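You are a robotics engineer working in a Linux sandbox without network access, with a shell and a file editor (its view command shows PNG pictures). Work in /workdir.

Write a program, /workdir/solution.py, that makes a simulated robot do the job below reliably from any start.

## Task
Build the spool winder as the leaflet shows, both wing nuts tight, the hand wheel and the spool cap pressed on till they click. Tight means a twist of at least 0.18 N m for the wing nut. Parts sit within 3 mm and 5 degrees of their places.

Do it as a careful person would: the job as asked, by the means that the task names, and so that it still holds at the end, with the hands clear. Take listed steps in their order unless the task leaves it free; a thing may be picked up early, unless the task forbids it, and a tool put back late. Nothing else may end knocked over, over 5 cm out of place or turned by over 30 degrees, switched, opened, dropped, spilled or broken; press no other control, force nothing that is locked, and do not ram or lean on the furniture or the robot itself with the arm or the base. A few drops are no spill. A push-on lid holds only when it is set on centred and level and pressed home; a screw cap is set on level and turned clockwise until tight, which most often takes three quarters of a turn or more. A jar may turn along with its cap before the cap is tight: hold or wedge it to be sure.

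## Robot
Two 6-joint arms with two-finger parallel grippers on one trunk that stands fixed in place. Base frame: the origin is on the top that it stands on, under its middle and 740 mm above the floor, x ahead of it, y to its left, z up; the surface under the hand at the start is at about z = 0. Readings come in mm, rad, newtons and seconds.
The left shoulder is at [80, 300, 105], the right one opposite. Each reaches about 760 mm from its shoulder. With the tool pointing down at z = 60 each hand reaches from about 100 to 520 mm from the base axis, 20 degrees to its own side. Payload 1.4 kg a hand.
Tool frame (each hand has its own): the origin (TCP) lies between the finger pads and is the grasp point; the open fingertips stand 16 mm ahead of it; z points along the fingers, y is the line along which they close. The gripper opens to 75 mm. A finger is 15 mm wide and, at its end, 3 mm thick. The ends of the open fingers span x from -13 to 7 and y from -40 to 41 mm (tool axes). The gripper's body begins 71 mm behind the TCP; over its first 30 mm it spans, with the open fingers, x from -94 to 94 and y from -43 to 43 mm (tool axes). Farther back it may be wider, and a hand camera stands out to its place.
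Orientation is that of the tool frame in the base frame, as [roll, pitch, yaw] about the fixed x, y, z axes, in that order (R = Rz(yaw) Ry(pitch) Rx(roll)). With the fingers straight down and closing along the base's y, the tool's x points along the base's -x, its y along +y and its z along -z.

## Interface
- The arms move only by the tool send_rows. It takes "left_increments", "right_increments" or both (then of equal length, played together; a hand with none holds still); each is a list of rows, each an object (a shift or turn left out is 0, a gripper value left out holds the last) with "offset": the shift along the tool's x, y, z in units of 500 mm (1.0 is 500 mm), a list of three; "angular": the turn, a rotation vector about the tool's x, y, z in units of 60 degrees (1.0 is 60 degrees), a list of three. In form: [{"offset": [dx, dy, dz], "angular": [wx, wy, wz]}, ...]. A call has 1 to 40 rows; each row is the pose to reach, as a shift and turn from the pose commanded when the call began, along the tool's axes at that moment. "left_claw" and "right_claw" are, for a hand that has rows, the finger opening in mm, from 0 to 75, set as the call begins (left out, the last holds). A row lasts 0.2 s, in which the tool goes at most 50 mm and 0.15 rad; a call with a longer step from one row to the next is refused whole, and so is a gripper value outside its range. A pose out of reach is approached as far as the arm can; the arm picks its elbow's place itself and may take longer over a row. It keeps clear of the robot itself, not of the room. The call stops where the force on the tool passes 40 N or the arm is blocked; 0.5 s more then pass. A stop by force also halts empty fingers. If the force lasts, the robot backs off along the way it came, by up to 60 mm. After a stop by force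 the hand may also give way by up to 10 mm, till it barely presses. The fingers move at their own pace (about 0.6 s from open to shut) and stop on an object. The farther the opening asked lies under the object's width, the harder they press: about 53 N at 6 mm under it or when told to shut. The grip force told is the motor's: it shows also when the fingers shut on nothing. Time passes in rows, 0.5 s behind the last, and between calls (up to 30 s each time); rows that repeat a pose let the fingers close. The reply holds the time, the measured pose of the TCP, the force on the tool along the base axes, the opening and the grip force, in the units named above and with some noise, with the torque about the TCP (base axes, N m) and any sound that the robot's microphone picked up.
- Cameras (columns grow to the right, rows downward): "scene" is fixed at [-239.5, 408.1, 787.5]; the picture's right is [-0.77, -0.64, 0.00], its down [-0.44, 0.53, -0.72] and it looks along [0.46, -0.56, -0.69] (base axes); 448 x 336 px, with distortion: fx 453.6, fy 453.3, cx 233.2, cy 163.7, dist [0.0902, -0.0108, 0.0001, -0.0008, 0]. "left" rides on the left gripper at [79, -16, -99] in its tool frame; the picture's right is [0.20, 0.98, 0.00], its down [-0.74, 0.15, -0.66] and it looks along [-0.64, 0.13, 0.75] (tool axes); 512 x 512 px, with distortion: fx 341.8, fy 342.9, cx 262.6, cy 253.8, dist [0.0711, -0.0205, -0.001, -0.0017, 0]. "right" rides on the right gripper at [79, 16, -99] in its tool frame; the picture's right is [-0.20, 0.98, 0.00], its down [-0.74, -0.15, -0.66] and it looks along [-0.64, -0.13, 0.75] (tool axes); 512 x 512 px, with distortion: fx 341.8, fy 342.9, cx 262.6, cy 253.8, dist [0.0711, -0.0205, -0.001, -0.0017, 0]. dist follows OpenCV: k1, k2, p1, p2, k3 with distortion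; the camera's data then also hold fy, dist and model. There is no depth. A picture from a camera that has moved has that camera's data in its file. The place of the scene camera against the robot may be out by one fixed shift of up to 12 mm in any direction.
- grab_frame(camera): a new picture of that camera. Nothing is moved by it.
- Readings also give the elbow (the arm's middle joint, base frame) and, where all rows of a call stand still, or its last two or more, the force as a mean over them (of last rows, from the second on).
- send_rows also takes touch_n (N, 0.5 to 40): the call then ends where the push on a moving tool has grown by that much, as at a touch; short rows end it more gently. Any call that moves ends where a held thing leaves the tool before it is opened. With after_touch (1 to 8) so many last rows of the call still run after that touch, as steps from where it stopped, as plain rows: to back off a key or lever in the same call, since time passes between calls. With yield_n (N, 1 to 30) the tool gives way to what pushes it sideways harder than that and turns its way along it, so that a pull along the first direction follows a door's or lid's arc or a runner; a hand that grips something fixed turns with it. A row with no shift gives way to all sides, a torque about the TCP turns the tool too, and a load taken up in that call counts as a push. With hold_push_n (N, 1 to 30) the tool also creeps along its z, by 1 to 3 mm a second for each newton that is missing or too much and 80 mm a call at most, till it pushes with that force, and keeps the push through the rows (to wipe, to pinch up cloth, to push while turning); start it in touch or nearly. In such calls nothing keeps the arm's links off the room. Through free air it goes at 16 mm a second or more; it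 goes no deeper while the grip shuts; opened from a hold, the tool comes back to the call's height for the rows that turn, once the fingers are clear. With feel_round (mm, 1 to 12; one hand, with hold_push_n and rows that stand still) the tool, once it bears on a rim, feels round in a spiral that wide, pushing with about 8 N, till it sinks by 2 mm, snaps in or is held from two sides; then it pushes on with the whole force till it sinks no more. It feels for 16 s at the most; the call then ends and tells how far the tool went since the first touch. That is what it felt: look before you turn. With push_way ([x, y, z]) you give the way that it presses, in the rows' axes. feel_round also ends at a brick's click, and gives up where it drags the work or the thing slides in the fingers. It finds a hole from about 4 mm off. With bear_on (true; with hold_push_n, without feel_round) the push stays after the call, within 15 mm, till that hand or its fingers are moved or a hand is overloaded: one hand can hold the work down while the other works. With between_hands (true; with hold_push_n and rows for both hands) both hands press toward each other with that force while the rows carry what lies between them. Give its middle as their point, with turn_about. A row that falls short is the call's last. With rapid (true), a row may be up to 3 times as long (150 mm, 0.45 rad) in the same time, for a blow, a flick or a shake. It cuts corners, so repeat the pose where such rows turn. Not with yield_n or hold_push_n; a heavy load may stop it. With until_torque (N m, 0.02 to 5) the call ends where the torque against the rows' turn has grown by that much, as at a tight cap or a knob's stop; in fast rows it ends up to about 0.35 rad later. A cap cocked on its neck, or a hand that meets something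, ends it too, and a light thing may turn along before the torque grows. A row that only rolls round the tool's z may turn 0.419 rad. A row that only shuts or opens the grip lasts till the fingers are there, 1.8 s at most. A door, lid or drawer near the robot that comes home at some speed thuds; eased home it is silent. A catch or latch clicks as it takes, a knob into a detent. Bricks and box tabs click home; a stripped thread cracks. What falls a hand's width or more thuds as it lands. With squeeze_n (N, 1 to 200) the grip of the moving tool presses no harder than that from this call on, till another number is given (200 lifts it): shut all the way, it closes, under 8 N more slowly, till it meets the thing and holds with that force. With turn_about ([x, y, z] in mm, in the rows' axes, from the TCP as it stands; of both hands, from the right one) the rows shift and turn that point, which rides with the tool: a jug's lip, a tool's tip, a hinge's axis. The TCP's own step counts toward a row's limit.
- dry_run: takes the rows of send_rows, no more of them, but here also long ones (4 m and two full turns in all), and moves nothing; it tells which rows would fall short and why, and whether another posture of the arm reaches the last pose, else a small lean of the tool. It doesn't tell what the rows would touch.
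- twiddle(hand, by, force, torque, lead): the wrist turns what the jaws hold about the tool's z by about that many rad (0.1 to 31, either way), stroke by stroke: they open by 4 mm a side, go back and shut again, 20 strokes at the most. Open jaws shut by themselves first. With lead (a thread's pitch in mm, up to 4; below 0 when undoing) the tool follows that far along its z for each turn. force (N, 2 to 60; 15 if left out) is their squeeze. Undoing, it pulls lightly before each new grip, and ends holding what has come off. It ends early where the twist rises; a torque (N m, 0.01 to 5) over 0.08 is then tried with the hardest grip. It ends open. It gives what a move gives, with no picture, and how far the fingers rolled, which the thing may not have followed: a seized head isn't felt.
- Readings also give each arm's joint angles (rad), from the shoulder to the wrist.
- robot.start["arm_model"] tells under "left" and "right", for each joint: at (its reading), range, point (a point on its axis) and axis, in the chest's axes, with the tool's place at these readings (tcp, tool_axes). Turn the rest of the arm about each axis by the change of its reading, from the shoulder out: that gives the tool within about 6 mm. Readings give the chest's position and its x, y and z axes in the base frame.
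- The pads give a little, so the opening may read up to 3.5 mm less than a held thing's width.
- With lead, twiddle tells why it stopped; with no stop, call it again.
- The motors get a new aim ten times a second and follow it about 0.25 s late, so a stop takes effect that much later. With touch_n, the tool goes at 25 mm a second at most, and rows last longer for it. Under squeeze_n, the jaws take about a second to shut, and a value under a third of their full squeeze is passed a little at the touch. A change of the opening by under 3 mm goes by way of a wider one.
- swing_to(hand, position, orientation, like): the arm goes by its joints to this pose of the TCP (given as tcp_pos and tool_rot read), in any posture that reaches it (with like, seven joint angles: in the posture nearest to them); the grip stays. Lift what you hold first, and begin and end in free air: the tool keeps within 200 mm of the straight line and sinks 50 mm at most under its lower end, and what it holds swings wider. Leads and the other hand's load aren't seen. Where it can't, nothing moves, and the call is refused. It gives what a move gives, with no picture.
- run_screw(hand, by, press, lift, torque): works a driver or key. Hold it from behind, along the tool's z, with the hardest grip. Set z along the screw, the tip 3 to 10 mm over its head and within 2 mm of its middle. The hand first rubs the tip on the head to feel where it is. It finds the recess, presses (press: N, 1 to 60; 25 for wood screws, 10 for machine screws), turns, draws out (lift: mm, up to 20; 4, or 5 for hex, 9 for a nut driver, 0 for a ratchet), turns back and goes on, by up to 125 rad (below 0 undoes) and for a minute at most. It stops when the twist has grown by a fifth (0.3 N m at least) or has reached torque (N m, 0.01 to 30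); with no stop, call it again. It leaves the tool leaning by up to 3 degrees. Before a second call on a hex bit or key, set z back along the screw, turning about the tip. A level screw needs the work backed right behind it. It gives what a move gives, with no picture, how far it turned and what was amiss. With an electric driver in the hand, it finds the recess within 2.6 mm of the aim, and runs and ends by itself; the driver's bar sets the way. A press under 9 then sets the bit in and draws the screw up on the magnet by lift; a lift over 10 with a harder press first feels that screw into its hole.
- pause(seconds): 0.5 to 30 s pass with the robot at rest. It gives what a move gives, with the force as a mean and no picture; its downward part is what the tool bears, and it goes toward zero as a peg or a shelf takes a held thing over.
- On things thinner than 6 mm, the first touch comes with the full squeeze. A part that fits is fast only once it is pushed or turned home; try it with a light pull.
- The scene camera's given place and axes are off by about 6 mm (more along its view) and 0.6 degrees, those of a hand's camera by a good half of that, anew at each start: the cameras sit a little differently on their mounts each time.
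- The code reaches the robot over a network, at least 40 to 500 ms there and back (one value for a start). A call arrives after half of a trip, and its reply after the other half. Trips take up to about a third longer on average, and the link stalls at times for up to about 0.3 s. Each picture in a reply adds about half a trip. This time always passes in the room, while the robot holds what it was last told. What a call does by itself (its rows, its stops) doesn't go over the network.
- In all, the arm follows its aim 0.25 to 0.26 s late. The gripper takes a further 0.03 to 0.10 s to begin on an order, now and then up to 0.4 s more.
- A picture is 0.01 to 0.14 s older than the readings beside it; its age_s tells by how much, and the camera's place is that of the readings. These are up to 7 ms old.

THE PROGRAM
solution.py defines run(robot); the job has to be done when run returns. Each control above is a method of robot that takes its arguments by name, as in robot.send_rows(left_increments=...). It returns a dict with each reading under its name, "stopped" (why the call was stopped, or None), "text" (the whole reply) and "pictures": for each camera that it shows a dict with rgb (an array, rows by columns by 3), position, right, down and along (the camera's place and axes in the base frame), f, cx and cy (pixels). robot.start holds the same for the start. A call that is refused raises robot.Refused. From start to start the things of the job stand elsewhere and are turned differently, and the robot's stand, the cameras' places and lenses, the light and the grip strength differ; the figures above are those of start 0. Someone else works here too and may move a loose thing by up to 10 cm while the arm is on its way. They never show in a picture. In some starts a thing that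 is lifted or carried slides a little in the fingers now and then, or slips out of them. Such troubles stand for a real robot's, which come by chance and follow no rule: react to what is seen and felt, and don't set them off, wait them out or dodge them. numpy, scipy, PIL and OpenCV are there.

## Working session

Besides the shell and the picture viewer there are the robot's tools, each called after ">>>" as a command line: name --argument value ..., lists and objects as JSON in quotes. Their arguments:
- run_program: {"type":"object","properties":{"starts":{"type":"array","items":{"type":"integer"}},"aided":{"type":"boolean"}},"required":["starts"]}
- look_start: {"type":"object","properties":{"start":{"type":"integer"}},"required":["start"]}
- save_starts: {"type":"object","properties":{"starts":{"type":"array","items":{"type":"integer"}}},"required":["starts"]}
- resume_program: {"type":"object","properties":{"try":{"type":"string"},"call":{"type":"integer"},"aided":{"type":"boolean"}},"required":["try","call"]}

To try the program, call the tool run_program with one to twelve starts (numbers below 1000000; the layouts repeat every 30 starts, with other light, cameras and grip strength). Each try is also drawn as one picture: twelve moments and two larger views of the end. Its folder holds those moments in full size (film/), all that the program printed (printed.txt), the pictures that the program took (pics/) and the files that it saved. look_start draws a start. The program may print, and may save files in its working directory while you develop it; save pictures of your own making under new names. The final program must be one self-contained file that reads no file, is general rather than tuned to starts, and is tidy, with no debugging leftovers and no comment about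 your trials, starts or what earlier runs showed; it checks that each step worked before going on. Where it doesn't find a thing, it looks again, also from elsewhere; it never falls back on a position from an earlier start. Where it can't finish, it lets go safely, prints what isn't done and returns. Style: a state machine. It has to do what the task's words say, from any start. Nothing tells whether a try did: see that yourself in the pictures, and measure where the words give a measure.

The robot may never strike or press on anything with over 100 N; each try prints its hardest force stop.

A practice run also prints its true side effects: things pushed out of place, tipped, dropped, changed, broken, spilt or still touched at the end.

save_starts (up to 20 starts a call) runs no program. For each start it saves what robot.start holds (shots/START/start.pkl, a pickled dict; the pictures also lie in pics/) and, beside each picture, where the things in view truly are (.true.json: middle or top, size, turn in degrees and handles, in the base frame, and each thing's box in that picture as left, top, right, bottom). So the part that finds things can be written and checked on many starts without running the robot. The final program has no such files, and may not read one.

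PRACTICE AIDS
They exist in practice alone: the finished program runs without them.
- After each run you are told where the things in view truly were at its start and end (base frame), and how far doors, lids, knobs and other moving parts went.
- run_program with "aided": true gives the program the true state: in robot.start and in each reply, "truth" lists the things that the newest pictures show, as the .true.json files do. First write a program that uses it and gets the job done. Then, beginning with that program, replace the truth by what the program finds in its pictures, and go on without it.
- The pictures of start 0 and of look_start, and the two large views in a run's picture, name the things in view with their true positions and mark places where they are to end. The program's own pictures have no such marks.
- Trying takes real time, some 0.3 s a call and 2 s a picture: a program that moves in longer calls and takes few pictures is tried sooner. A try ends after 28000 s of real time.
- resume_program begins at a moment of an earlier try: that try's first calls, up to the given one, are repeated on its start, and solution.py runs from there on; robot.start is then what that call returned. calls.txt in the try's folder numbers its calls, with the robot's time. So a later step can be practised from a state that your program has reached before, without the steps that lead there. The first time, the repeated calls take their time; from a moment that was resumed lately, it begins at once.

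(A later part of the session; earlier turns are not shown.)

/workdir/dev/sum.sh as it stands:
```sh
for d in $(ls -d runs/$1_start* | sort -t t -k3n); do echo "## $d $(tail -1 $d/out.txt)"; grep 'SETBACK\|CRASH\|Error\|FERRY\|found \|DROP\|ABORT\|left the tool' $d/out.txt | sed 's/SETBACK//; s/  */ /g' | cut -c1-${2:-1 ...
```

```bash
cd /workdir && cat src/f_room.py src/d_finding.py
```

```text
# ---------------------------------------------------------------- keeping clear of things

TRAVEL_LEVEL = 100.0
ANY_TURN = tuple(np.arange(-180, 180, 15) * DEG)
ROBOT_PARTS = [Body(Kind("mast", "", (disc(55, 0, 38), disc(39, 0, 110), disc(28, 0, 700, x=-10))), np.eye(4)),
               *(Body(Kind("arm foot", "", (disc(38, 0, 75), Solid(42, 108, 0, 0, 5))), shift(*root))
                 for root in ROOT.values())]


def read_map(cells, points):
    return sample(cells, (points[:, 1::-1] - BENCH_AREA[0, ::-1]) / CELL, cv2.INTER_NEAREST)


class Room:
    """What is known to stand on the bench: modelled bodies, and a height map of everything else."""

    def __init__(self, views, bodies):
        self.bodies, grid = bodies, ground_grid(BENCH_AREA)
        evidence = mosaic(views, "bench", 0.0, BENCH_AREA)
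        apart = np.min([solid.outside(apply(inverse(body.frame), grid))
                        for body in bodies + ROBOT_PARTS for solid in body.kind.solids], 0)
        bare = cv2.medianBlur(np.uint8((evidence > 0.05) | (apart < 14)), 7)
        self.open_bench = cv2.erode(bare, np.ones((15, 15), np.uint8)) > 0
        self.foreign = cv2.dilate(np.uint8((cv2.blur(evidence, (3, 3)) < -0.1) & (apart > 14)), np.ones((7, 7)))
        covered = cv2.medianBlur(np.uint8((evidence < -0.6) & (apart > 22)), 7) > 0
        heights = np.zeros(covered.shape, np.float32)
        heights[covered] = self.carve(grid[covered], views)
        # Where the bench is hidden from a line across it up to its far edge, a leaflet leans over it.
        behind = np.cumprod(bare[::-1] == 0, 0)[::-1] * np.maximum.accumulate(covered, 0)
        foot = behind.argmax(0)
        across = np.min([np.abs(foot - np.roll(foot, by)) for by in (-4, 4)], 0) < 3
        heights = np.where(behind, across * np.minimum(2 * CELL * np.cumsum(behind * covered, 0), 270), heights)
        # The sides of these things are uncertain, so the map has a wide, a middling and a narrow layer.
        layers = (cv2.dilate, 9), (cv2.dilate, 3), (cv2.erode, 5)
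        self.heights = np.dstack([change(np.float32(heights), np.ones((1, size), np.uint8)) for change, size in layers])

    @staticmethod
    def carve(cells, views):
        """How high each cell may be built up, since no picture shows the bench through it."""
        heights = np.full(len(cells), 8.0)
        for level in range(8, 72, 8):
            solid = np.flatnonzero(heights == level)
            for view in views:
                pixels = view.project(cells[solid] + level * UP)
                seen = np.flatnonzero(view.sees(pixels))
                solid = np.delete(solid, seen[likeness("bench", tints(view, pixels[seen])) > 0.9])
            heights[solid] += 8
        return heights

    def clearance(self, points, ignore=()):
        """Least distance of points from anything but the bare bench."""
        height = read_map(self.heights, points)
        least = np.where(height > 0, np.maximum(0.5 * (points[:, 2:] - height), (3, 1.2, 0)), 50).min()
        for body in self.bodies + ROBOT_PARTS:
            if body not in ignore and norm(points[:, :2] - body.place[:2]).min() < body.kind.radius + 75:
                least = min(least, body.distance(points).min())
        return least

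    def hand_clearance(self, tools, opening, part):
        """Room left round a hand that deals with a part; the palm is given a wider berth than the fingers."""
        fingers, heels, palm = (np.vstack([apply(tool, points) for tool in tools])
                                for points in hand_points(round(opening)))
        fingers[:, 2] = np.maximum(fingers[:, 2], part.floor + 3)
        return min(self.clearance(np.vstack([fingers, heels - 2 * UP]), [part]), self.clearance(palm, [part]) / 2,
                   heels[:, 2].min() + 1.5, palm[:, 2].min() - 3)

    def others(self, *bodies):
        return [body for body in self.bodies if body not in bodies]

    def carried_by(self, body):
        """The axles that stand in a holder."""
        return [other for other in self.others(body) if body.kind is HOLDER and body.distance(other.place) < -2]

    def put(self, body, frame):
        """Notes a body at a new place, turned as little as its symmetry allows, with all that it carries."""
        if body.kind.period and not body.lean and frame[2, 2] > 0.9:
            turn = yaw_of(frame) - yaw_of(body.frame)
            frame = frame @ pose(rz(wrap(turn, body.kind.period) - turn))
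        for rider in self.carried_by(body):
            rider.frame = frame @ inverse(body.frame) @ rider.frame
        body.frame, self.bodies = frame, self.others(body) + [body]

    def account_for(self, body):
        """Takes a body that has been recognised late out of the maps."""
        under = body.distance(ground_grid(BENCH_AREA)) < 20
        self.heights[under] = self.foreign[under] = 0

    def whereabouts(self, lost, base, handled):
        """How likely a find is to be the lost body: where nothing else was seen, and upright unless it was handled."""
        def likely(find):
            if find.floor:
                local = apply(inverse(base.frame), find.middle)
                return -1.0 if BASE.solids[0].outside(local) > -4 else -0.2 * (LETTERING.outside(local) < 3)
            taken = read_map(self.foreign, find.middle[None])[0]
            return close_to(lost.place)(find) + (lost in self.bodies) * (-0.3 if taken else 0.1)
        toppling = 0.02 if lost.kind is AXLE else 0.07 if handled else 0.2
        return lambda find: likely(find) - toppling * (find.lean > 0)

    def free_spots(self, part, lean):
        """For each place on the bare bench, the frames in which a part could be put down there at a lean."""
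        grid = ground_grid(BENCH_AREA) + UP
        free = self.open_bench & (np.min([body.distance(grid) for body in self.others(part) + ROBOT_PARTS], 0) > 20)
        for x, y in product(range(150, 460, 50), range(-550, 310, 50)):
            frames = [upright(x, y, 0, turn) @ lying(part.kind, lean) for turn in ANY_TURN]
            cells = [((apply(frame, part.kind.skin)[:, :2] - BENCH_AREA[0]) / CELL).astype(int) for frame in frames]
            frames = [frame for frame, under in zip(frames, cells) if free[tuple(under.T)].all()]
            if frames:
                yield frames

    def lofts(self, arm, tool, opening, load):
        """Poses above the given one from which the arm can travel, the most straight above it first."""
        points = np.vstack([*hand_points(round(opening)), load])
        out, own = (tool[:3, 3] - ROOT[arm.hand]) * (1, 1, 0), arm.own_clearance(arm.joints(tool), opening)
        ways = sorted(product((0, 15, 30, 60, 100, 150), (0, 5, 10, 15, 22, 30, 40, -20, -40), (0, 40, 80)),
                      key=lambda way: way[0] + 0.7 * abs(way[1]) + way[2])
        for pull, lean, ahead in ways:
            axes = rot(lean * DEG * np.cross(unit(out), UP)) @ tool[:3, :3]
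            raised = pose(axes, tool[:3, 3] + pull * np.sign(300 - norm(out)) * unit(out) + (ahead, 0, 0))
            raised[2, 3] = max(TRAVEL_LEVEL - (points @ axes[2]).min(), tool[2, 3])
            if arm.margin(raised) > 0.08 and self.clearance(apply(raised, points)) > 6:
                with suppress(NoWay):
                    passed = [arm.own_clearance(q, opening) for q in arm.line(raised, 25, tool, lead=0)]
                    if passed[-1] > 12 and min(passed) > min(own - 2, 10):
                        yield raised
        raise NoWay("there is no room to raise the hand")

    def route(self, arm, target, opening, load=np.zeros((0, 3))):
        """Joint angles that lead up, across and down to the target; `load` are points of a held part."""
        points = np.vstack([*hand_points(round(opening)), load])
        start, end = (next(self.lofts(arm, tool, opening, load)) for tool in (arm.tool, target))
        for radii, ahead in product(((0, 900), (220, 400), (250, 330), (190, 190)), (-np.inf, 200)):
            corners = [arm.joints(start)]
            for tool in (start, end):
                out = (tool[:3, 3] - ROOT[arm.hand]) * (1, 1, 0)
                aside = shift(*(np.clip(norm(out), *radii) - norm(out)) * unit(out)) @ tool
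                aside[0, 3] = max(aside[0, 3], ahead)
                if norm(aside[:3, 3] - tool[:3, 3]) > 1 and arm.margin(aside) > 0.05:
                    corners.append(arm.joints(aside))
            corners.append(arm.joints(end))
            passed = [q for a, b in zip(corners, corners[1:])
                      for q in np.linspace(a, b, int(8 * np.abs(b - a).max()) + 1)]
            if (self.clearance(np.vstack([apply(arm.model.tool(q), points) for q in passed])) > 3
                    and min(arm.own_clearance(q, opening) for q in passed) > 10):
                return arm.line(start, 30) + corners[1:] + arm.line(target, 35, end)
        raise NoWay("there is no clear way across the bench")


# ---------------------------------------------------------------- finding things

CELL = 2.5
BENCH_AREA = np.array([(-60.0, -780.0), (700.0, 520.0)])
# Direction of each paint in log-colour space, its width, and the strength from which it counts.
PAINTS = {"red": (6, 17, 0.36), "orange": (39, 15, 0.34), "yellow": (78, 16, 0.37),
          "green": (140, 30, 0.22), "blue": (-125, 25, 0.27), "purple": (-60, 20, 0.2)}
# Brightness at which a pixel begins to count as each grey, and at which it counts in full.
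GREYS = {"white": (0.35, 0.55), "dark": (0.8, 0.55), "steel": (0.12, 0.25)}


@lru_cache(maxsize=40)
def smoothed(view):
    return cv2.GaussianBlur(view.rgb, (0, 0), 1.0)


def tints(view, pixels):
    """Balanced colours at pixel places; channels that are burnt out are made up to between white and wood."""
    raw = sample(smoothed(view), pixels)
    rgb = raw * view.gain
    for channel, ratio in ((1, 1.12), (0, 1.06)):
        rgb[..., channel] = np.maximum(rgb[..., channel], (raw[..., channel] > 250) * ratio * rgb[..., channel + 1])
    return rgb


def likeness(colour, rgb):
    """How much balanced colours are of the named colour, from 0 to 1."""
    red, green, blue = np.moveaxis(np.log(rgb + 0.02), -1, 0)
    warmth, cast, light = red - blue, 2 * green - red - blue, rgb[..., 1]
    if colour in PAINTS:
        hue, width, strength = PAINTS[colour]
        off_hue = np.abs(wrap(np.arctan2(green - blue, red - green) / DEG - hue, 360))
        return ramp(off_hue, width + 5, width - 3) * ramp(np.hypot(green - blue, red - green) - strength, -0.06, 0.06)
    if colour == "bench":
        return ramp(warmth, 0.13, 0.19) * ramp(warmth, 0.62, 0.52) * ramp(np.abs(cast - 0.08), 0.2, 0.14)
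    plain = ramp(np.abs(cast), 0.22, 0.14)
    if colour == "slate":
        return plain * ramp(warmth, 0.0, -0.06) * ramp(warmth, -0.42, -0.32) * ramp(light, 0.9, 0.8)
    return plain * ramp(warmth, 0.21, 0.13) * ramp(warmth, -0.16, -0.08) * ramp(light, *GREYS[colour])


def ground_grid(area):
    return np.stack(np.meshgrid(*(np.arange(low, high, CELL) for low, high in area.T), 0.0, indexing="ij"), -1)[:, :, 0]


def mosaic(views, colour, level, area):
    """Evidence, from -1 to 1, for a colour on a level plane; 0 where nothing was seen."""
    grid = ground_grid(area).astype(np.float32) + np.float32(level * UP)
    evidence, total = np.zeros((2,) + grid.shape[:2])
    for view in views:
        low, high = ((view.eye[:2] + 250 * view.camera[:2, 2] + [[-330], [330]] - area[0]) / CELL).clip(0).astype(int)
        window = slice(low[0], high[0]), slice(low[1], high[1])
        if grid[window].size:
            pixels = view.project(grid[window])
            seen = view.sees(pixels)
            weight = ((view.eye[2] - level) / norm(grid[window][seen] - view.eye)) ** 4
            if len(weight):
                evidence[window][seen] += weight * (2 * likeness(colour, tints(view, pixels[seen])) - 1)
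                total[window][seen] += weight
    return evidence / (total + 0.005)


def footprint_peaks(solid, colour, floor, views, area, count):
    """Frames on a level floor at which a solid fits the mosaic of a colour best."""
    plate = solid.half_x > 50
    evidence = mosaic(views, colour, floor + (solid.top if plate else 0.3 * solid.bottom + 0.7 * solid.top), area)
    half = CELL * np.ceil((np.hypot(solid.half_x, solid.half_y) + 10) / CELL)
    patch = ground_grid(np.array([(-half, -half), (half + 1, half + 1)]))
    best, best_yaw = np.full(evidence.shape, -np.inf), np.zeros(evidence.shape)
    for yaw in np.arange(0, 180, 3 if plate else 15 if solid.half_x != solid.half_y else 180) * DEG:
        gap = solid.outside(patch @ rz(yaw))
        inside, ring = gap < 0, (gap > 2) & (gap < 10)
        score = cv2.filter2D(np.float32(evidence), -1, np.float32(inside / inside.sum() - ring / ring.sum()),
                             borderType=cv2.BORDER_CONSTANT)
        best_yaw[score > best] = yaw
        best = np.maximum(best, score)
    grid, frames = ground_grid(area) + floor * UP, []
    while len(frames) < count and best.max() > 0.3:
        peak = np.unravel_index(best.argmax(), best.shape)
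        frames.append(pose(rz(best_yaw[peak]), grid[peak]))
        best[norm(grid - grid[peak]) < solid.half_x + 10] = 0
    return frames


def probes(body, eye):
    """Points near a body, grouped by what a ray from the eye through them should show."""
    across = np.linalg.svd((body.middle - eye)[None])[2][1:]
    size = 1.15 * np.hypot(body.kind.radius, body.kind.height / 2) + 4
    steps = np.linspace(-size, size, int(np.clip(1.3 * size, 30, 110)))
    points = body.middle + np.array(np.meshgrid(steps, steps)).reshape(2, -1).T @ across
    beyond = eye + 3 * (points - eye)
    near = body.hides(beyond, eye, 4.0)
    points, beyond = points[near], beyond[near]
    groups = {"around": ~body.hides(beyond, eye, 0.7), "bore": np.zeros(len(points), bool)}
    local, local_eye = apply(inverse(body.frame), points), apply(inverse(body.frame), eye)
    for solid in sorted(body.kind.solids, key=lambda s: (s.bore, s.top)):
        if solid.bore:
            mouth = local_eye + (solid.top - local_eye[2]) / (local[:, 2:] - local_eye[2]) * (local - local_eye)
            name, hit = "bore", solid.outside(mouth) < 0
            hit[hit] = ~body.hides(apply(body.frame, mouth[hit]), eye, -0.3)
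        else:
            alone = Body(replace(body.kind, solids=(solid,)), body.frame)
            name, hit = solid.colour or body.kind.colour, alone.hides(beyond, eye, -0.3)
        groups = {key: members & ~hit for key, members in groups.items()}
        groups[name] = groups.get(name, False) | hit
    return {name: points[members][::members.sum() // 200 + 1] for name, members in groups.items() if members.any()}


def resemblance(view, body, shifts):
    """For each shift of a body: how well the picture shows it there (up to 1), and how much of it is in view."""
    shown = {}
    for name, points in probes(body, view.eye).items():
        pixels = view.project(points + shifts[:, None])
        rgb, weight = tints(view, pixels), view.sees(pixels)
        if name in PAINTS:
            glare = sample(smoothed(view), pixels).max(-1) > 250
            weight = weight * np.maximum(likeness(name, rgb), 1 - 0.9 * glare)
        shown[name] = rgb, weight

    def mean(name, values, unseen=0.5):
        return ((values * shown[name][1]).sum(1) + unseen) / (shown[name][1].sum(1) + 1)

    colour = body.kind.colour
    inside, around = shown[colour][0], shown["around"][0]
    score = mean(colour, likeness(colour, inside)) - mean("around", likeness(colour, around))
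    score *= 0.6 + 0.4 * mean("around", likeness("slate" if body.floor else "bench", around))
    if "red" in shown and colour != "red":
        score *= 0.4 + 0.6 * mean("red", likeness("red", shown["red"][0]))
    if "bore" in shown:
        darker = 1 - shown["bore"][0].max(-1) / mean(colour, inside.max(-1))[:, None]
        score *= 0.6 + 0.55 * mean("bore", ramp(darker, 0.0, 0.25))
    return score, shown[colour][1].mean(1)


def shifts_within(reach, step):
    steps = np.arange(-reach, reach + 0.01, step)
    return np.array(list(product(steps, steps, [0.0])))


def best_views(body, views):
    """The few pictures that show a body most fully and from nearest."""
    solid = body.kind.solids[0]
    rim = apply(body.frame, solid.outline()[0] + solid.top * UP)
    worth = [view.sees(view.project(rim)).mean() ** 3 / norm(view.eye - body.place) for view in views]
    return [views[i] for i in np.argsort(worth)[:-5:-1] if worth[i] > 1e-4]


def settle(body, views, span=2 * np.pi):
    """The frame near a body's own that the colours in its pictures agree on most, and their agreement."""
    kind, views = body.kind, best_views(body, views)
    if kind.solids[0].half_x > kind.solids[0].half_y:
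        rounds = [(np.add.outer(np.arange(0, kind.period, np.pi), (-DEG, 0, DEG)).ravel(), 4.5, 1.5, 3),
                  ((-0.4 * DEG, 0, 0.4 * DEG), 1, 1, 4)]
    elif body.lean % 180:
        rounds = [(np.arange(-span / 2, span / 2, 15 * DEG), 2 * round(3 + kind.height / 9), 2, 2),
                  (np.arange(-8, 9, 4) * DEG, 2, 1, 4)]
    elif kind in (NUT, WHEEL):
        rounds = [(np.arange(0, kind.period, 20 * DEG), 6, 2, 2), ((-7 * DEG, 0, 7 * DEG), 2, 1, 4)]
    else:
        rounds = [((0,), 2 * round(3 + kind.height / 9), 2, 2), ((0,), 2, 1, 4)]
    frame, best = body.frame, 0.0
    for turns, reach, step, used in rounds:
        shifts, start, best = shifts_within(reach, step), Body(kind, frame), 0.0
        for turn in turns:
            turned = start.turned(turn, start.middle)
            total, weights = np.zeros(len(shifts)), 0.02
            for view in views[:used]:
                score, in_view = resemblance(view, turned, shifts)
                weight = (in_view * 200 / norm(view.eye - turned.place)) ** 2
                total, weights = total + weight * score, weights + weight
            if (total / weights).max() > best:
                best, frame = (total / weights).max(), shift(*shifts[(total / weights).argmax()]) @ turned.frame
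        if best < 0.15:
            break
    return frame, best


def detect(kind, lean, floor, views, area, count):
    """Things of a kind that rest on a level floor at a lean, as (agreement of colours and edges, body)."""
    footprint, rest = kind.solids[0], lying(kind, lean)
    if 0 < lean <= 100:
        footprint = Solid(kind.height / 2, FALLS[kind].width / 2, 2, 0, 1.5 * rest[2, 3])
    for peak in footprint_peaks(footprint, kind.colour, floor, views, area, count):
        frame, score = settle(Body(kind, peak @ rest), views)
        if score > 0.22:
            body = Body(kind, frame)
            share = np.mean([fit(view, body, (3, 3, 0, 0, 0, 0.05), search=shifts_within(2, 0.5))[1]
                             for view in best_views(body, views)] or 0)
            yield score * ramp(share, -0.2, 0.85), body


def take_stock(views, wanted, known, likely, floors=((0.0, BENCH_AREA),), leans=(0,)):
    """Bodies for a list of kinds, as far as the pictures show them; `likely` adds to the score of a place."""
    hits = [(score + likely(body), body) for kind, lean, (floor, area) in product(dict.fromkeys(wanted), leans, floors)
            for score, body in detect(kind, lean, floor, views, area, 48 if kind in (NUT, PILLAR, AXLE) else 12)]
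    bodies = []
    for score, body in sorted(hits, key=lambda hit: -hit[0]):
        missing = wanted.count(body.kind) > sum(other.kind is body.kind for other in bodies)
        column = body.middle * (1, 1, 0) + np.outer(body.floor + 9 if body.floor else (3, 14), UP)
        room = min(other.distance(column).min() for other in [*known, *bodies])
        trace('      hit', body.kind.name, body.lean, body.middle, round(score, 2), round(room)) if len(wanted) == 1 and score > 0.3 else 0  # DEV
        if missing and score > 0.3 and room > min(8, body.kind.radius - 1):
            bodies.append(body)
            body.score = score  # DEV
        elif room > min(8, body.kind.radius - 1):  # DEV
            for b in bodies: b.rival = max(getattr(b, 'rival', 0), score * (b.kind is body.kind))  # DEV
    return bodies


def close_to(middle):
    return lambda body: -0.25 * ramp(norm(body.middle - middle), 400, 800)


def area_round(body, margin):
    return body.place[:2] + np.array([[-1], [1]]) * (body.kind.radius + margin)


def square_turn(view, top):
    """The turn, about a frame at its middle, of the plain top face of the crank's square end."""
    shifts, grid, light = shifts_within(2, 0.25), shifts_within(5.8, 0.4), view.light()
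    inside = np.abs(grid).max(1) < 4.3
    face = np.median(sample(light, view.project(apply(top, shifts))), 0)
    alike = np.exp(-(norm(np.log((light + 0.01) / (face + 0.01))) / 0.3) ** 2)

    def match(turn):
        seen = sample(alike, view.project(apply(top, grid @ rz(turn).T + shifts[:, None])))
        return (seen[:, inside].mean(1) - seen[:, ~inside].mean(1)).max()

    return max(np.arange(0, 90, 1.5) * DEG, key=match)


def best_lookouts(cameras, ground, count=4):
    """Indices of the few camera poses that between them show a patch of the bench best."""
    local = np.array([apply(inverse(camera), ground.reshape(-1, 3)) for camera in cameras])
    sight = local[..., :2] / np.maximum(local[..., 2:], 1)
    worth = (np.abs(sight + (0, 0.3)) < (0.65, 0.4)).all(2) / norm(local)
    chosen = []
    for _ in range(count):
        chosen.append(worth.sum(1).argmax())
        worth[:, worth[chosen[-1]] > 0] *= 0.3
        worth[chosen[-1]] = 0
    return sorted(set(chosen))


def axles_in(holder, views):
    """The axles of a full holder, whose one empty hole, dark against its rim, tells which way round it lies."""
    def shade(x):
        rings = apply(holder.frame @ shift(x, 0, 14), np.multiply.outer((0.6, 2.4), AXLE.solids[0].outline()[0]))
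        shades = [np.divide(*np.median(sample(smoothed(view), view.project(rings))[..., 1] + 1.0, 1))
                  for view in views if view.sees(view.project(rings)).all()]
        return np.median(shades) if shades else 0.55

    if shade(SPARE_HOLE_X) > shade(-SPARE_HOLE_X):
        holder.frame = holder.frame @ pose(rz(np.pi))
    return [Body(AXLE, holder.frame @ shift(x, 0, 4)) for x in HOLDER_X]
```

```bash
cd /workdir && bash dev/sum.sh 038 120 22
```

```text
## runs/038_start90  390  1358 END todo 18 cpu 753 wall 3041
 109 138 DROP axle 2 11 [ 253.14 -290.4 73.95]
 111 141 carry staged drop
 129 170 found axle [ 401.74 -199.7 17.9 ] lean 90 moved [101.01 40.96 13.9 ]
 130 201 == axle right [ 401.74 -199.7 17.9 ] lean 90 cost 3.7 tilt 46 -44 turn 58 FERRY [250. -50.]
 138 223 !! send_rows stopped in row 19 (right hand): the held thing left the tool; the commanded pose is now the measur
 138 223 carry stopped in row 19 (right hand): the held thing left the tool; the commanded pose is now the measured one
 159 268 found axle [192.44 8.49 3.9 ] lean 90 moved [-123.32 140.88 -14. ]
 160 293 == axle right [192.44 8.49 3.9 ] lean 90 cost 25.4 tilt 10 10 turn -47 FERRY [262.02 12.02]
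 164 319 == axle right [193.09 3.4 3.9 ] lean 90 cost 25.4 tilt 10 10 turn -47 FERRY [262.02 12.02]
 168 344 == axle right [193.96 10.99 3.9 ] lean 90 cost 25.4 tilt 10 10 turn -47 FERRY [262.02 12.02]
 172 370 == axle right [188.69 13.52 3.9 ] lean 90 cost 25.4 tilt 10 10 turn -47 FERRY [262.02 12.02]
 177 398 pick the fingers came down on something
 183 432 == axle left [189.96 12.46 3.9 ] lean 90 cost 26.2 tilt 10 10 turn -47 FERRY [212.02 12.02]
 188 444 pick the fingers came down on something
 193 452 == axle left [193.37 13.93 3.9 ] lean 90 cost 29.1 tilt 33 33 turn -47 FERRY [212.02 12.02]
 198 481 pick the fingers came down on something
 204 514 == axle right [196.38 13.35 3.9 ] lean 90 cost 31.1 tilt -10 -10 turn -92 FERRY [267. 0.]
 208 522 == axle right [190.95 11.25 3.9 ] lean 90 cost 30.4 tilt -17 -17 turn -137 FERRY [212.02 -12.02]
 212 547 == axle right [194.27 15.88 3.9 ] lean 90 cost 29.4 tilt 10 10 turn -47 FERRY [262.02 12.02]
 217 570 pick the fingers came down on something
 226 603 == axle right [201.6 5.24 3.9 ] lean 90 cost 6.6 tilt 46 -44 turn 58 FERRY [250. -50.]
 239 674 pick the fingers came down on something
## runs/038_start91 1031  2621 END todo 9 cpu 488 wall 4504
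 104 176 DROP axle 9 10 [318.83 -8.79 58.47]
 106 179 carry staged drop
 164 301 DROP crank gear 9 11 [320.45 32.11 100.4 ]
 166 304 carry staged drop
 175 319 verify the crank gear is not on its seat
 184 334 verify the crank gear is not on its seat
 193 349 verify the crank gear is not on its seat
 216 399 found crank gear [413.03 110.11 0. ] lean 0 moved [ 92.5 81. -14.25]
 222 419 approach the crank gear is not where it was
 245 467 found crank gear [412.03 109.61 0. ] lean 0 moved [-1. -0.5 0. ]
 275 537 work_down the crank gear does not go down
 311 606 approach the small idler is not where it was
 334 650 found small idler [435.5 135.5 0. ] lean 0 moved [4.5 3. 0. ]
 344 678 DROP small idler 3 10 [434.32 135.02 101.73]
 346 682 carry staged drop
 365 722 found small idler [488.76 116.24 14.7 ] lean 180 moved [102.5 54.5 14.7]
 367 749 == small idler left [488.76 116.24 14.7 ] lean 180 cost 28.0 tilt 18 18 turn -180 FERRY [400. -50.]
 397 817 found small idler [398.5 -50.5 14.7] lean 180 moved [-1.5 -0.5 0. ]
 398 822 == small idler right [398.5 -50.5 14.7] lean 180 cost 27.1 tilt 10 10 turn 0 FERRY [200. -50.]
 429 918 found small idler [200.5 -50.5 14.7] lean 180 moved [ 0.5 -0.5 0. ]
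 431 947 == small idler left [200.5 -50.5 14.7] lean 180 cost 27.2 tilt 10 10 turn 135 FERRY [200. -50.]
 461 1017 found small idler [200.5 -47.5 14.7] lean 180 moved [0.5 2.5 0. ]
## runs/038_start92  923  2048 END todo 0 cpu 362 wall 3885
 102 165 DROP axle 13 15 [ 371.47 -207.64 77.41]
 104 168 carry staged drop
 116 189 verify the fingers missed the axle
 125 203 verify the axle is not on its seat
 134 218 verify the axle is not on its seat
 158 269 found axle [ 350.16 -233.23 17.9 ] lean 90 moved [-20.84 -23.66 14.17]
 159 300 == axle right [ 350.16 -233.23 17.9 ] lean 90 cost 27.1 tilt 10 10 turn -3 FERRY [ 212.02 -162.02]
 190 400 found axle [ 206.72 -165.3 3.9 ] lean 90 moved [-5.3 -3.28 0. ]
 192 433 == axle left [ 206.72 -165.3 3.9 ] lean 90 cost 3.6 tilt 46 -44 turn 100 FERRY [250. -50.]
 197 444 == axle left [ 206.39 -160.1 3.9 ] lean 90 cost 3.8 tilt 46 -44 turn 100 FERRY [250. -50.]
 339 726 DROP large idler 4 14 [ 174.58 -235.79 106.75]
 341 729 carry staged drop
 359 761 found large idler [ 176.53 -239.67 0. ] lean 0 moved [-45.5 -7.5 -0. ]
 419 876 DROP pillar 1 9 [385.38 17.98 42.19]
 421 878 carry staged drop
 441 925 found pillar [358.6 -3.95 0. ] lean 0 moved [-27. 12. -0.]
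 467 1007 == pillar left [410.5 87. 0. ] lean 0 cost 6.9 tilt 10 10 turn 55 FERRY [300. -50.]
 475 1026 DROP pillar 6 10 [335.73 -16.31 100.29]
 477 1029 carry staged drop
 500 1075 found pillar [292.52 -62.52 7.98] lean 90 moved [-29.34 -43.19 7.98]
 502 1097 == pillar left [292.52 -62.52 7.98] lean 90 cost 3.1 tilt 40 -38 turn -50 FERRY [301.14 -48.86]
 506 1107 == pillar left [297.71 -66.83 7.98] lean 90 cost 3.1 tilt 40 -38 turn -50 FERRY [301.14 -48.86]
## runs/038_start94  563  1278 END todo 16 cpu 366 wall 2213
 82 123 DROP axle 4 16 [ 284.98 -460.24 102.97]
 84 126 carry staged drop
 232 420 found axle [ 214. -788.5 0. ] lean 0 moved [-106.54 -391.7 -4. ]
 299 586 approach the axle is not where it was
 320 619 found axle [ 296.42 -941.28 3.9 ] lean 90 moved [ 82.42 -152.78 3.9 ]
 321 624 choose there is no way to take the axle to its seat
 333 653 found axle [ 290.28 -904.78 3.9 ] lean 90 moved [-6.14 36.51 0. ]
 334 656 choose there is no way to take the axle to its seat
 346 685 found axle [ 282.33 -970.23 3.9 ] lean 90 moved [ -7.95 -65.45 0. ]
 347 692 choose there is no way to take the axle to its seat
 359 722 found axle [ 282.88 -973.68 3.9 ] lean 90 moved [ 0.55 -3.45 0. ]
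 360 727 choose there is no way to take the axle to its seat
 372 756 found axle [ 228.53 -941.05 3.9 ] lean 90 moved [-54.35 32.63 0. ]
 373 761 == axle right [ 228.53 -941.05 3.9 ] lean 90 cost 36.6 tilt 39 39 turn -90 FERRY [ 217. -550.]
 377 778 choose there is no way to take the axle to its seat
 392 813 found axle [ 215.3 -1040.18 3.9 ] lean 90 moved [ -6.71 -105.26 -0. ]
 393 818 choose there is no way to take the axle to its seat
 405 846 found axle [ 292.35 -905.13 3.9 ] lean 90 moved [ 77.05 135.05 0. ]
 406 851 choose there is no way to take the axle to its seat
 418 880 found axle [ 292.4 -907.08 3.9 ] lean 90 moved [ 0.05 -1.95 0. ]
 419 886 choose there is no way to take the axle to its seat
 431 915 found axle [ 283.45 -970.03 3.9 ] lean 90 moved [ -8.95 -62.95 0. ]
## runs/038_start97 1160  2019 END todo 0 cpu 225 wall 3733
 102 134 DROP axle 9 12 [ 196.35 -134.74 100.35]
 104 137 carry staged drop
 113 149 verify the axle is not on its seat
 125 167 verify the fingers missed the axle
 134 179 verify the axle is not on its seat
 158 230 found axle [ 128.52 -144.51 17.9 ] lean 90 moved [-64.89 -8.82 13.81]
 160 277 == axle left [ 128.52 -144.51 17.9 ] lean 90 cost 12.0 tilt 45 -44 turn 20 FERRY [150. 0.]
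 329 563 DROP spindle gear 3 12 [255.06 124.9 99.36]
 331 566 carry staged drop
 351 606 found spindle gear [254.58 127.81 0. ] lean 0 moved [46. 91.5 -0. ]
 421 719 DROP pillar 1 16 [354.92 122.95 37.41]
 423 721 carry staged drop
 442 755 found pillar [357.87 124.49 0. ] lean 0 moved [31. 12. -0.]
 481 826 == bridge left [360. -65. 0.] lean 0 cost 6.9 tilt 18 18 turn -40 FERRY [350. -50.]
 489 845 DROP bridge 12 14 [348.13 -48.78 66.51]
 491 847 carry staged drop
 644 1090 found bridge [348.5 -49. 0. ] lean 0 moved [-1.83 3.65 -0. ]
 693 1186 == wing nut left [306.5 200. 0. ] lean 0 cost 12.3 tilt 10 10 turn 125 FERRY [200. 0.]
 732 1276 start_thread the wing nut is beside its stud
 752 1308 start_thread the wing nut is beside its stud
 768 1331 start_thread the wing nut is beside its stud
 949 1650 found collar [ 513.5 -443. 0. ] lean 0 moved [ 340.44 -322.02 0.3 ]
## runs/038_start101 1172  2665 END todo 13 cpu 544 wall 4500
 126 203 DROP axle 11 12 [ 359.41 -254.56 52.64]
 128 205 carry staged drop
 137 219 verify the axle is not on its seat
 146 233 verify the axle is not on its seat
 155 247 verify the axle is not on its seat
 179 297 found axle [ 383.43 -231.42 3.9 ] lean 90 moved [24.86 24.29 0.19]
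 180 328 == axle right [ 383.43 -231.42 3.9 ] lean 90 cost 26.8 tilt 10 10 turn -19 FERRY [ 187.98 -162.02]
 211 420 found axle [ 205.36 -147.82 3.9 ] lean 90 moved [17.38 14.2 0. ]
 212 441 == axle right [ 205.36 -147.82 3.9 ] lean 90 cost 26.4 tilt 0 0 turn -19 FERRY [ 200. -133.]
 216 469 == axle right [ 203.71 -142.76 3.9 ] lean 90 cost 26.4 tilt 0 0 turn -19 FERRY [ 200. -133.]
 220 496 == axle right [ 202.25 -147.18 3.9 ] lean 90 cost 26.4 tilt 0 0 turn -19 FERRY [ 200. -133.]
 252 593 found axle [ 199.55 -167.95 3.9 ] lean 90 moved [ -0.45 -34.95 0. ]
 254 625 == axle left [ 199.55 -167.95 3.9 ] lean 90 cost 7.3 tilt 46 -44 turn -55 FERRY [ 200. -100.]
 258 635 approach the axle is not where it was
 281 683 found axle [ 200.6 -167.9 3.9] lean 90 moved [1.05 0.05 0. ]
 283 717 == axle left [ 200.6 -167.9 3.9] lean 90 cost 22.1 tilt 46 -44 turn -55 FERRY [ 200. -100.]
 288 762 == axle right [ 193.75 -174.98 3.9 ] lean 90 cost 29.3 tilt -17 -17 turn -19 FERRY [ 137.98 -212.02]
 292 772 == axle right [ 194.95 -170.88 3.9 ] lean 90 cost 29.4 tilt -17 -17 turn -19 FERRY [ 137.98 -212.02]
 297 815 == axle left [ 195.02 -166.31 3.9 ] lean 90 cost 21.8 tilt 46 -44 turn -55 FERRY [ 200. -100.]
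 302 858 == axle right [ 200.92 -176.31 3.9 ] lean 90 cost 29.4 tilt -17 -17 turn -19 FERRY [ 137.98 -212.02]
 307 881 == axle left [ 202.69 -167.78 3.9 ] lean 90 cost 21.7 tilt 46 -44 turn -55 FERRY [ 200. -100.]
 311 892 approach the axle is not where it was
## runs/038_start103  701  1277 END todo 18 cpu 312 wall 2081
 105 134 DROP axle 1 10 [ 242.93 -211.67 48.41]
 107 137 carry staged drop
 255 389 search the axle is nowhere to be seen
 403 675 search the axle is nowhere to be seen
 551 960 search the axle is nowhere to be seen
 699 1242 search the axle is nowhere to be seen
## runs/038_start105  381   866 END todo 16 cpu 344 wall 1864
 106 138 DROP axle 3 13 [ 231.7 -225.7 99. ]
 108 140 carry staged drop
 126 164 found axle [ 164.76 -227.08 3.9 ] lean 90 moved [-133.45 -71.45 -0.1 ]
 127 190 == axle right [ 164.76 -227.08 3.9 ] lean 90 cost 30.9 tilt -17 -17 turn -88 FERRY [ 217. -100.]
 157 263 found axle [216.55 -99.95 3.9 ] lean 90 moved [-0.45 0.05 0. ]
 159 305 == axle left [216.55 -99.95 3.9 ] lean 90 cost 4.4 tilt 46 -44 turn 92 FERRY [ 200. -100.]
 163 315 approach the axle is not where it was
 186 359 found axle [221.1 -31.4 3.9] lean 90 moved [ 4.55 68.55 0. ]
 187 386 == axle right [221.1 -31.4 3.9] lean 90 cost 26.3 tilt 10 10 turn -88 FERRY [267. -50.]
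 218 481 found axle [268.55 -51.45 3.9 ] lean 90 moved [ 1.55 -1.45 0. ]
 219 512 == axle right [268.55 -51.45 3.9 ] lean 90 cost 3.4 tilt 46 -44 turn 47 FERRY [ 250. -150.]
 292 640 DROP axle 9 14 [ 351.3 -128.96 115.38]
 294 642 carry staged drop
 299 648 verify the axle is not on its seat
 308 660 verify the axle is not on its seat
 317 673 verify the axle is not on its seat
 341 721 found axle [ 370.03 -161.34 3.9 ] lean 90 moved [ 9.5 -114.23 -0.45]
 363 819 work_down the axle does not go down
 366 825 carry a pose is out of reach
 367 827 carry a pose is out of reach
 368 829 carry a pose is out of reach
 369 832 carry a pose is out of reach
## runs/038_start108 1175  2084 END todo 17 cpu 420 wall 3278
 82 95 DROP axle 1 13 [ 269.83 -245.49 47.09]
 84 97 carry staged drop
 232 334 search the axle is nowhere to be seen
 380 602 search the axle is nowhere to be seen
 528 874 found axle [ 539. -397. 0.] lean 0 moved [ 261.38 -179.64 -4. ]
 579 990 DROP axle 1 12 [ 268.6 -215.1 45.69]
 581 992 carry staged drop
 729 1231 search the axle is nowhere to be seen
 877 1505 search the axle is nowhere to be seen
1025 1778 search the axle is nowhere to be seen
1173 2050 search the axle is nowhere to be seen
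## runs/038_start111  725  1546 END todo 17 cpu 310 wall 2265
 129 217 DROP axle 2 11 [ 266.49 -211.85 73.58]
 131 220 carry staged drop
 279 521 search the axle is nowhere to be seen
 427 852 search the axle is nowhere to be seen
 575 1182 search the axle is nowhere to be seen
 723 1510 search the axle is nowhere to be seen
## runs/038_start112 1010  2417 END todo 16 cpu 846 wall 4503
 103 145 DROP axle 7 15 [ 338.94 -457.75 100.51]
 105 147 carry staged drop
 123 171 found axle [ 344.66 -460.41 3.9 ] lean 90 moved [ 5.9 -65.62 -0.1 ]
 124 192 == axle right [ 344.66 -460.41 3.9 ] lean 90 cost 27.8 tilt 0 0 turn 179 FERRY [ 450. -417.]
 153 264 found axle [ 448.55 -382.95 3.9 ] lean 90 moved [-1.45 34.05 0. ]
 154 290 == axle right [ 448.55 -382.95 3.9 ] lean 90 cost 27.9 tilt 0 0 turn 179 FERRY [ 450. -417.]
 183 363 found axle [ 448.55 -383.45 3.9 ] lean 90 moved [-1.45 33.55 0. ]
 184 389 == axle right [ 448.55 -383.45 3.9 ] lean 90 cost 28.1 tilt 10 10 turn 179 FERRY [ 450. -367.]
 213 462 found axle [ 449.55 -333.95 3.9 ] lean 90 moved [-0.45 33.05 0. ]
 214 490 == axle right [ 449.55 -333.95 3.9 ] lean 90 cost 27.1 tilt 10 10 turn -46 FERRY [ 462.02 -337.98]
 243 560 found axle [ 461.09 -337.91 3.9 ] lean 90 moved [-0.93 0.07 0. ]
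 244 584 == axle right [ 461.09 -337.91 3.9 ] lean 90 cost 3.9 tilt 46 -44 turn 164 FERRY [ 250. -300.]
 293 678 DROP axle 7 13 [ 340.1 -420.97 98.15]
 295 680 carry staged drop
 300 686 verify the axle is not on its seat
 312 705 verify the fingers missed the axle
 321 718 verify the axle is not on its seat
 343 752 found axle [ 354.84 -455.59 3.9 ] lean 90 moved [ -3.42 -147.52 0.24]
 344 781 == axle right [ 354.84 -455.59 3.9 ] lean 90 cost 26.1 tilt 10 10 turn -11 FERRY [ 267. -450.]
 373 851 found axle [ 232.05 -448.95 3.9 ] lean 90 moved [-34.95 1.05 0. ]
 374 877 == axle right [ 232.05 -448.95 3.9 ] lean 90 cost 30.1 tilt 0 0 turn -11 FERRY [ 262.02 -387.98]
 403 946 found axle [ 236.05 -411.45 3.9 ] lean 90 moved [-25.97 -23.47 0. ]
## runs/038_start118  904  1727 END todo 9 cpu 183 wall 2546
 199 315 approach the small idler is not where it was
 221 353 found small idler [289.5 208.5 0. ] lean 0 moved [ 8. 53.5 0. ]
 230 370 DROP small idler 1 14 [290.2 208.01 45.12]
 232 372 carry staged drop
 250 404 found small idler [291.51 208.05 0. ] lean 0 moved [-8. 13.5 -0. ]
 304 514 DROP spindle gear 6 12 [263.49 33.11 98.6 ]
 306 517 carry staged drop
 326 563 found spindle gear [221.82 30.5 16.98] lean 100 moved [-75.24 52.71 16.98]
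 328 593 == spindle gear left [221.82 30.5 16.98] lean 100 cost 10.1 tilt -29 55 turn 18 FERRY [197.77 -41.66]
 363 662 found spindle gear [194.77 -40.66 0. ] lean 0 moved [-3. 1. -4.01]
 382 701 work_down the spindle gear does not go down
 428 788 == pillar left [163.5 281. 0. ] lean 0 cost 8.2 tilt -10 -10 turn 3 FERRY [200. 100.]
 480 901 DROP bridge 5 8 [416.45 -11.38 108.78]
 482 904 carry staged drop
 490 916 verify the fingers missed the bridge
 502 936 verify the fingers missed the bridge
 514 955 verify the fingers missed the bridge
 538 1006 found bridge [403.27 -15.14 0. ] lean 0 moved [ 57.94 17.94 -30.48]
 539 1009 choose there is no way to take the bridge to its seat
 559 1054 found bridge [403.72 -15.7 0. ] lean 0 moved [ 0.44 -0.56 0. ]
 560 1058 choose there is no way to take the bridge to its seat
 710 1337 search the bridge is nowhere to be seen
```

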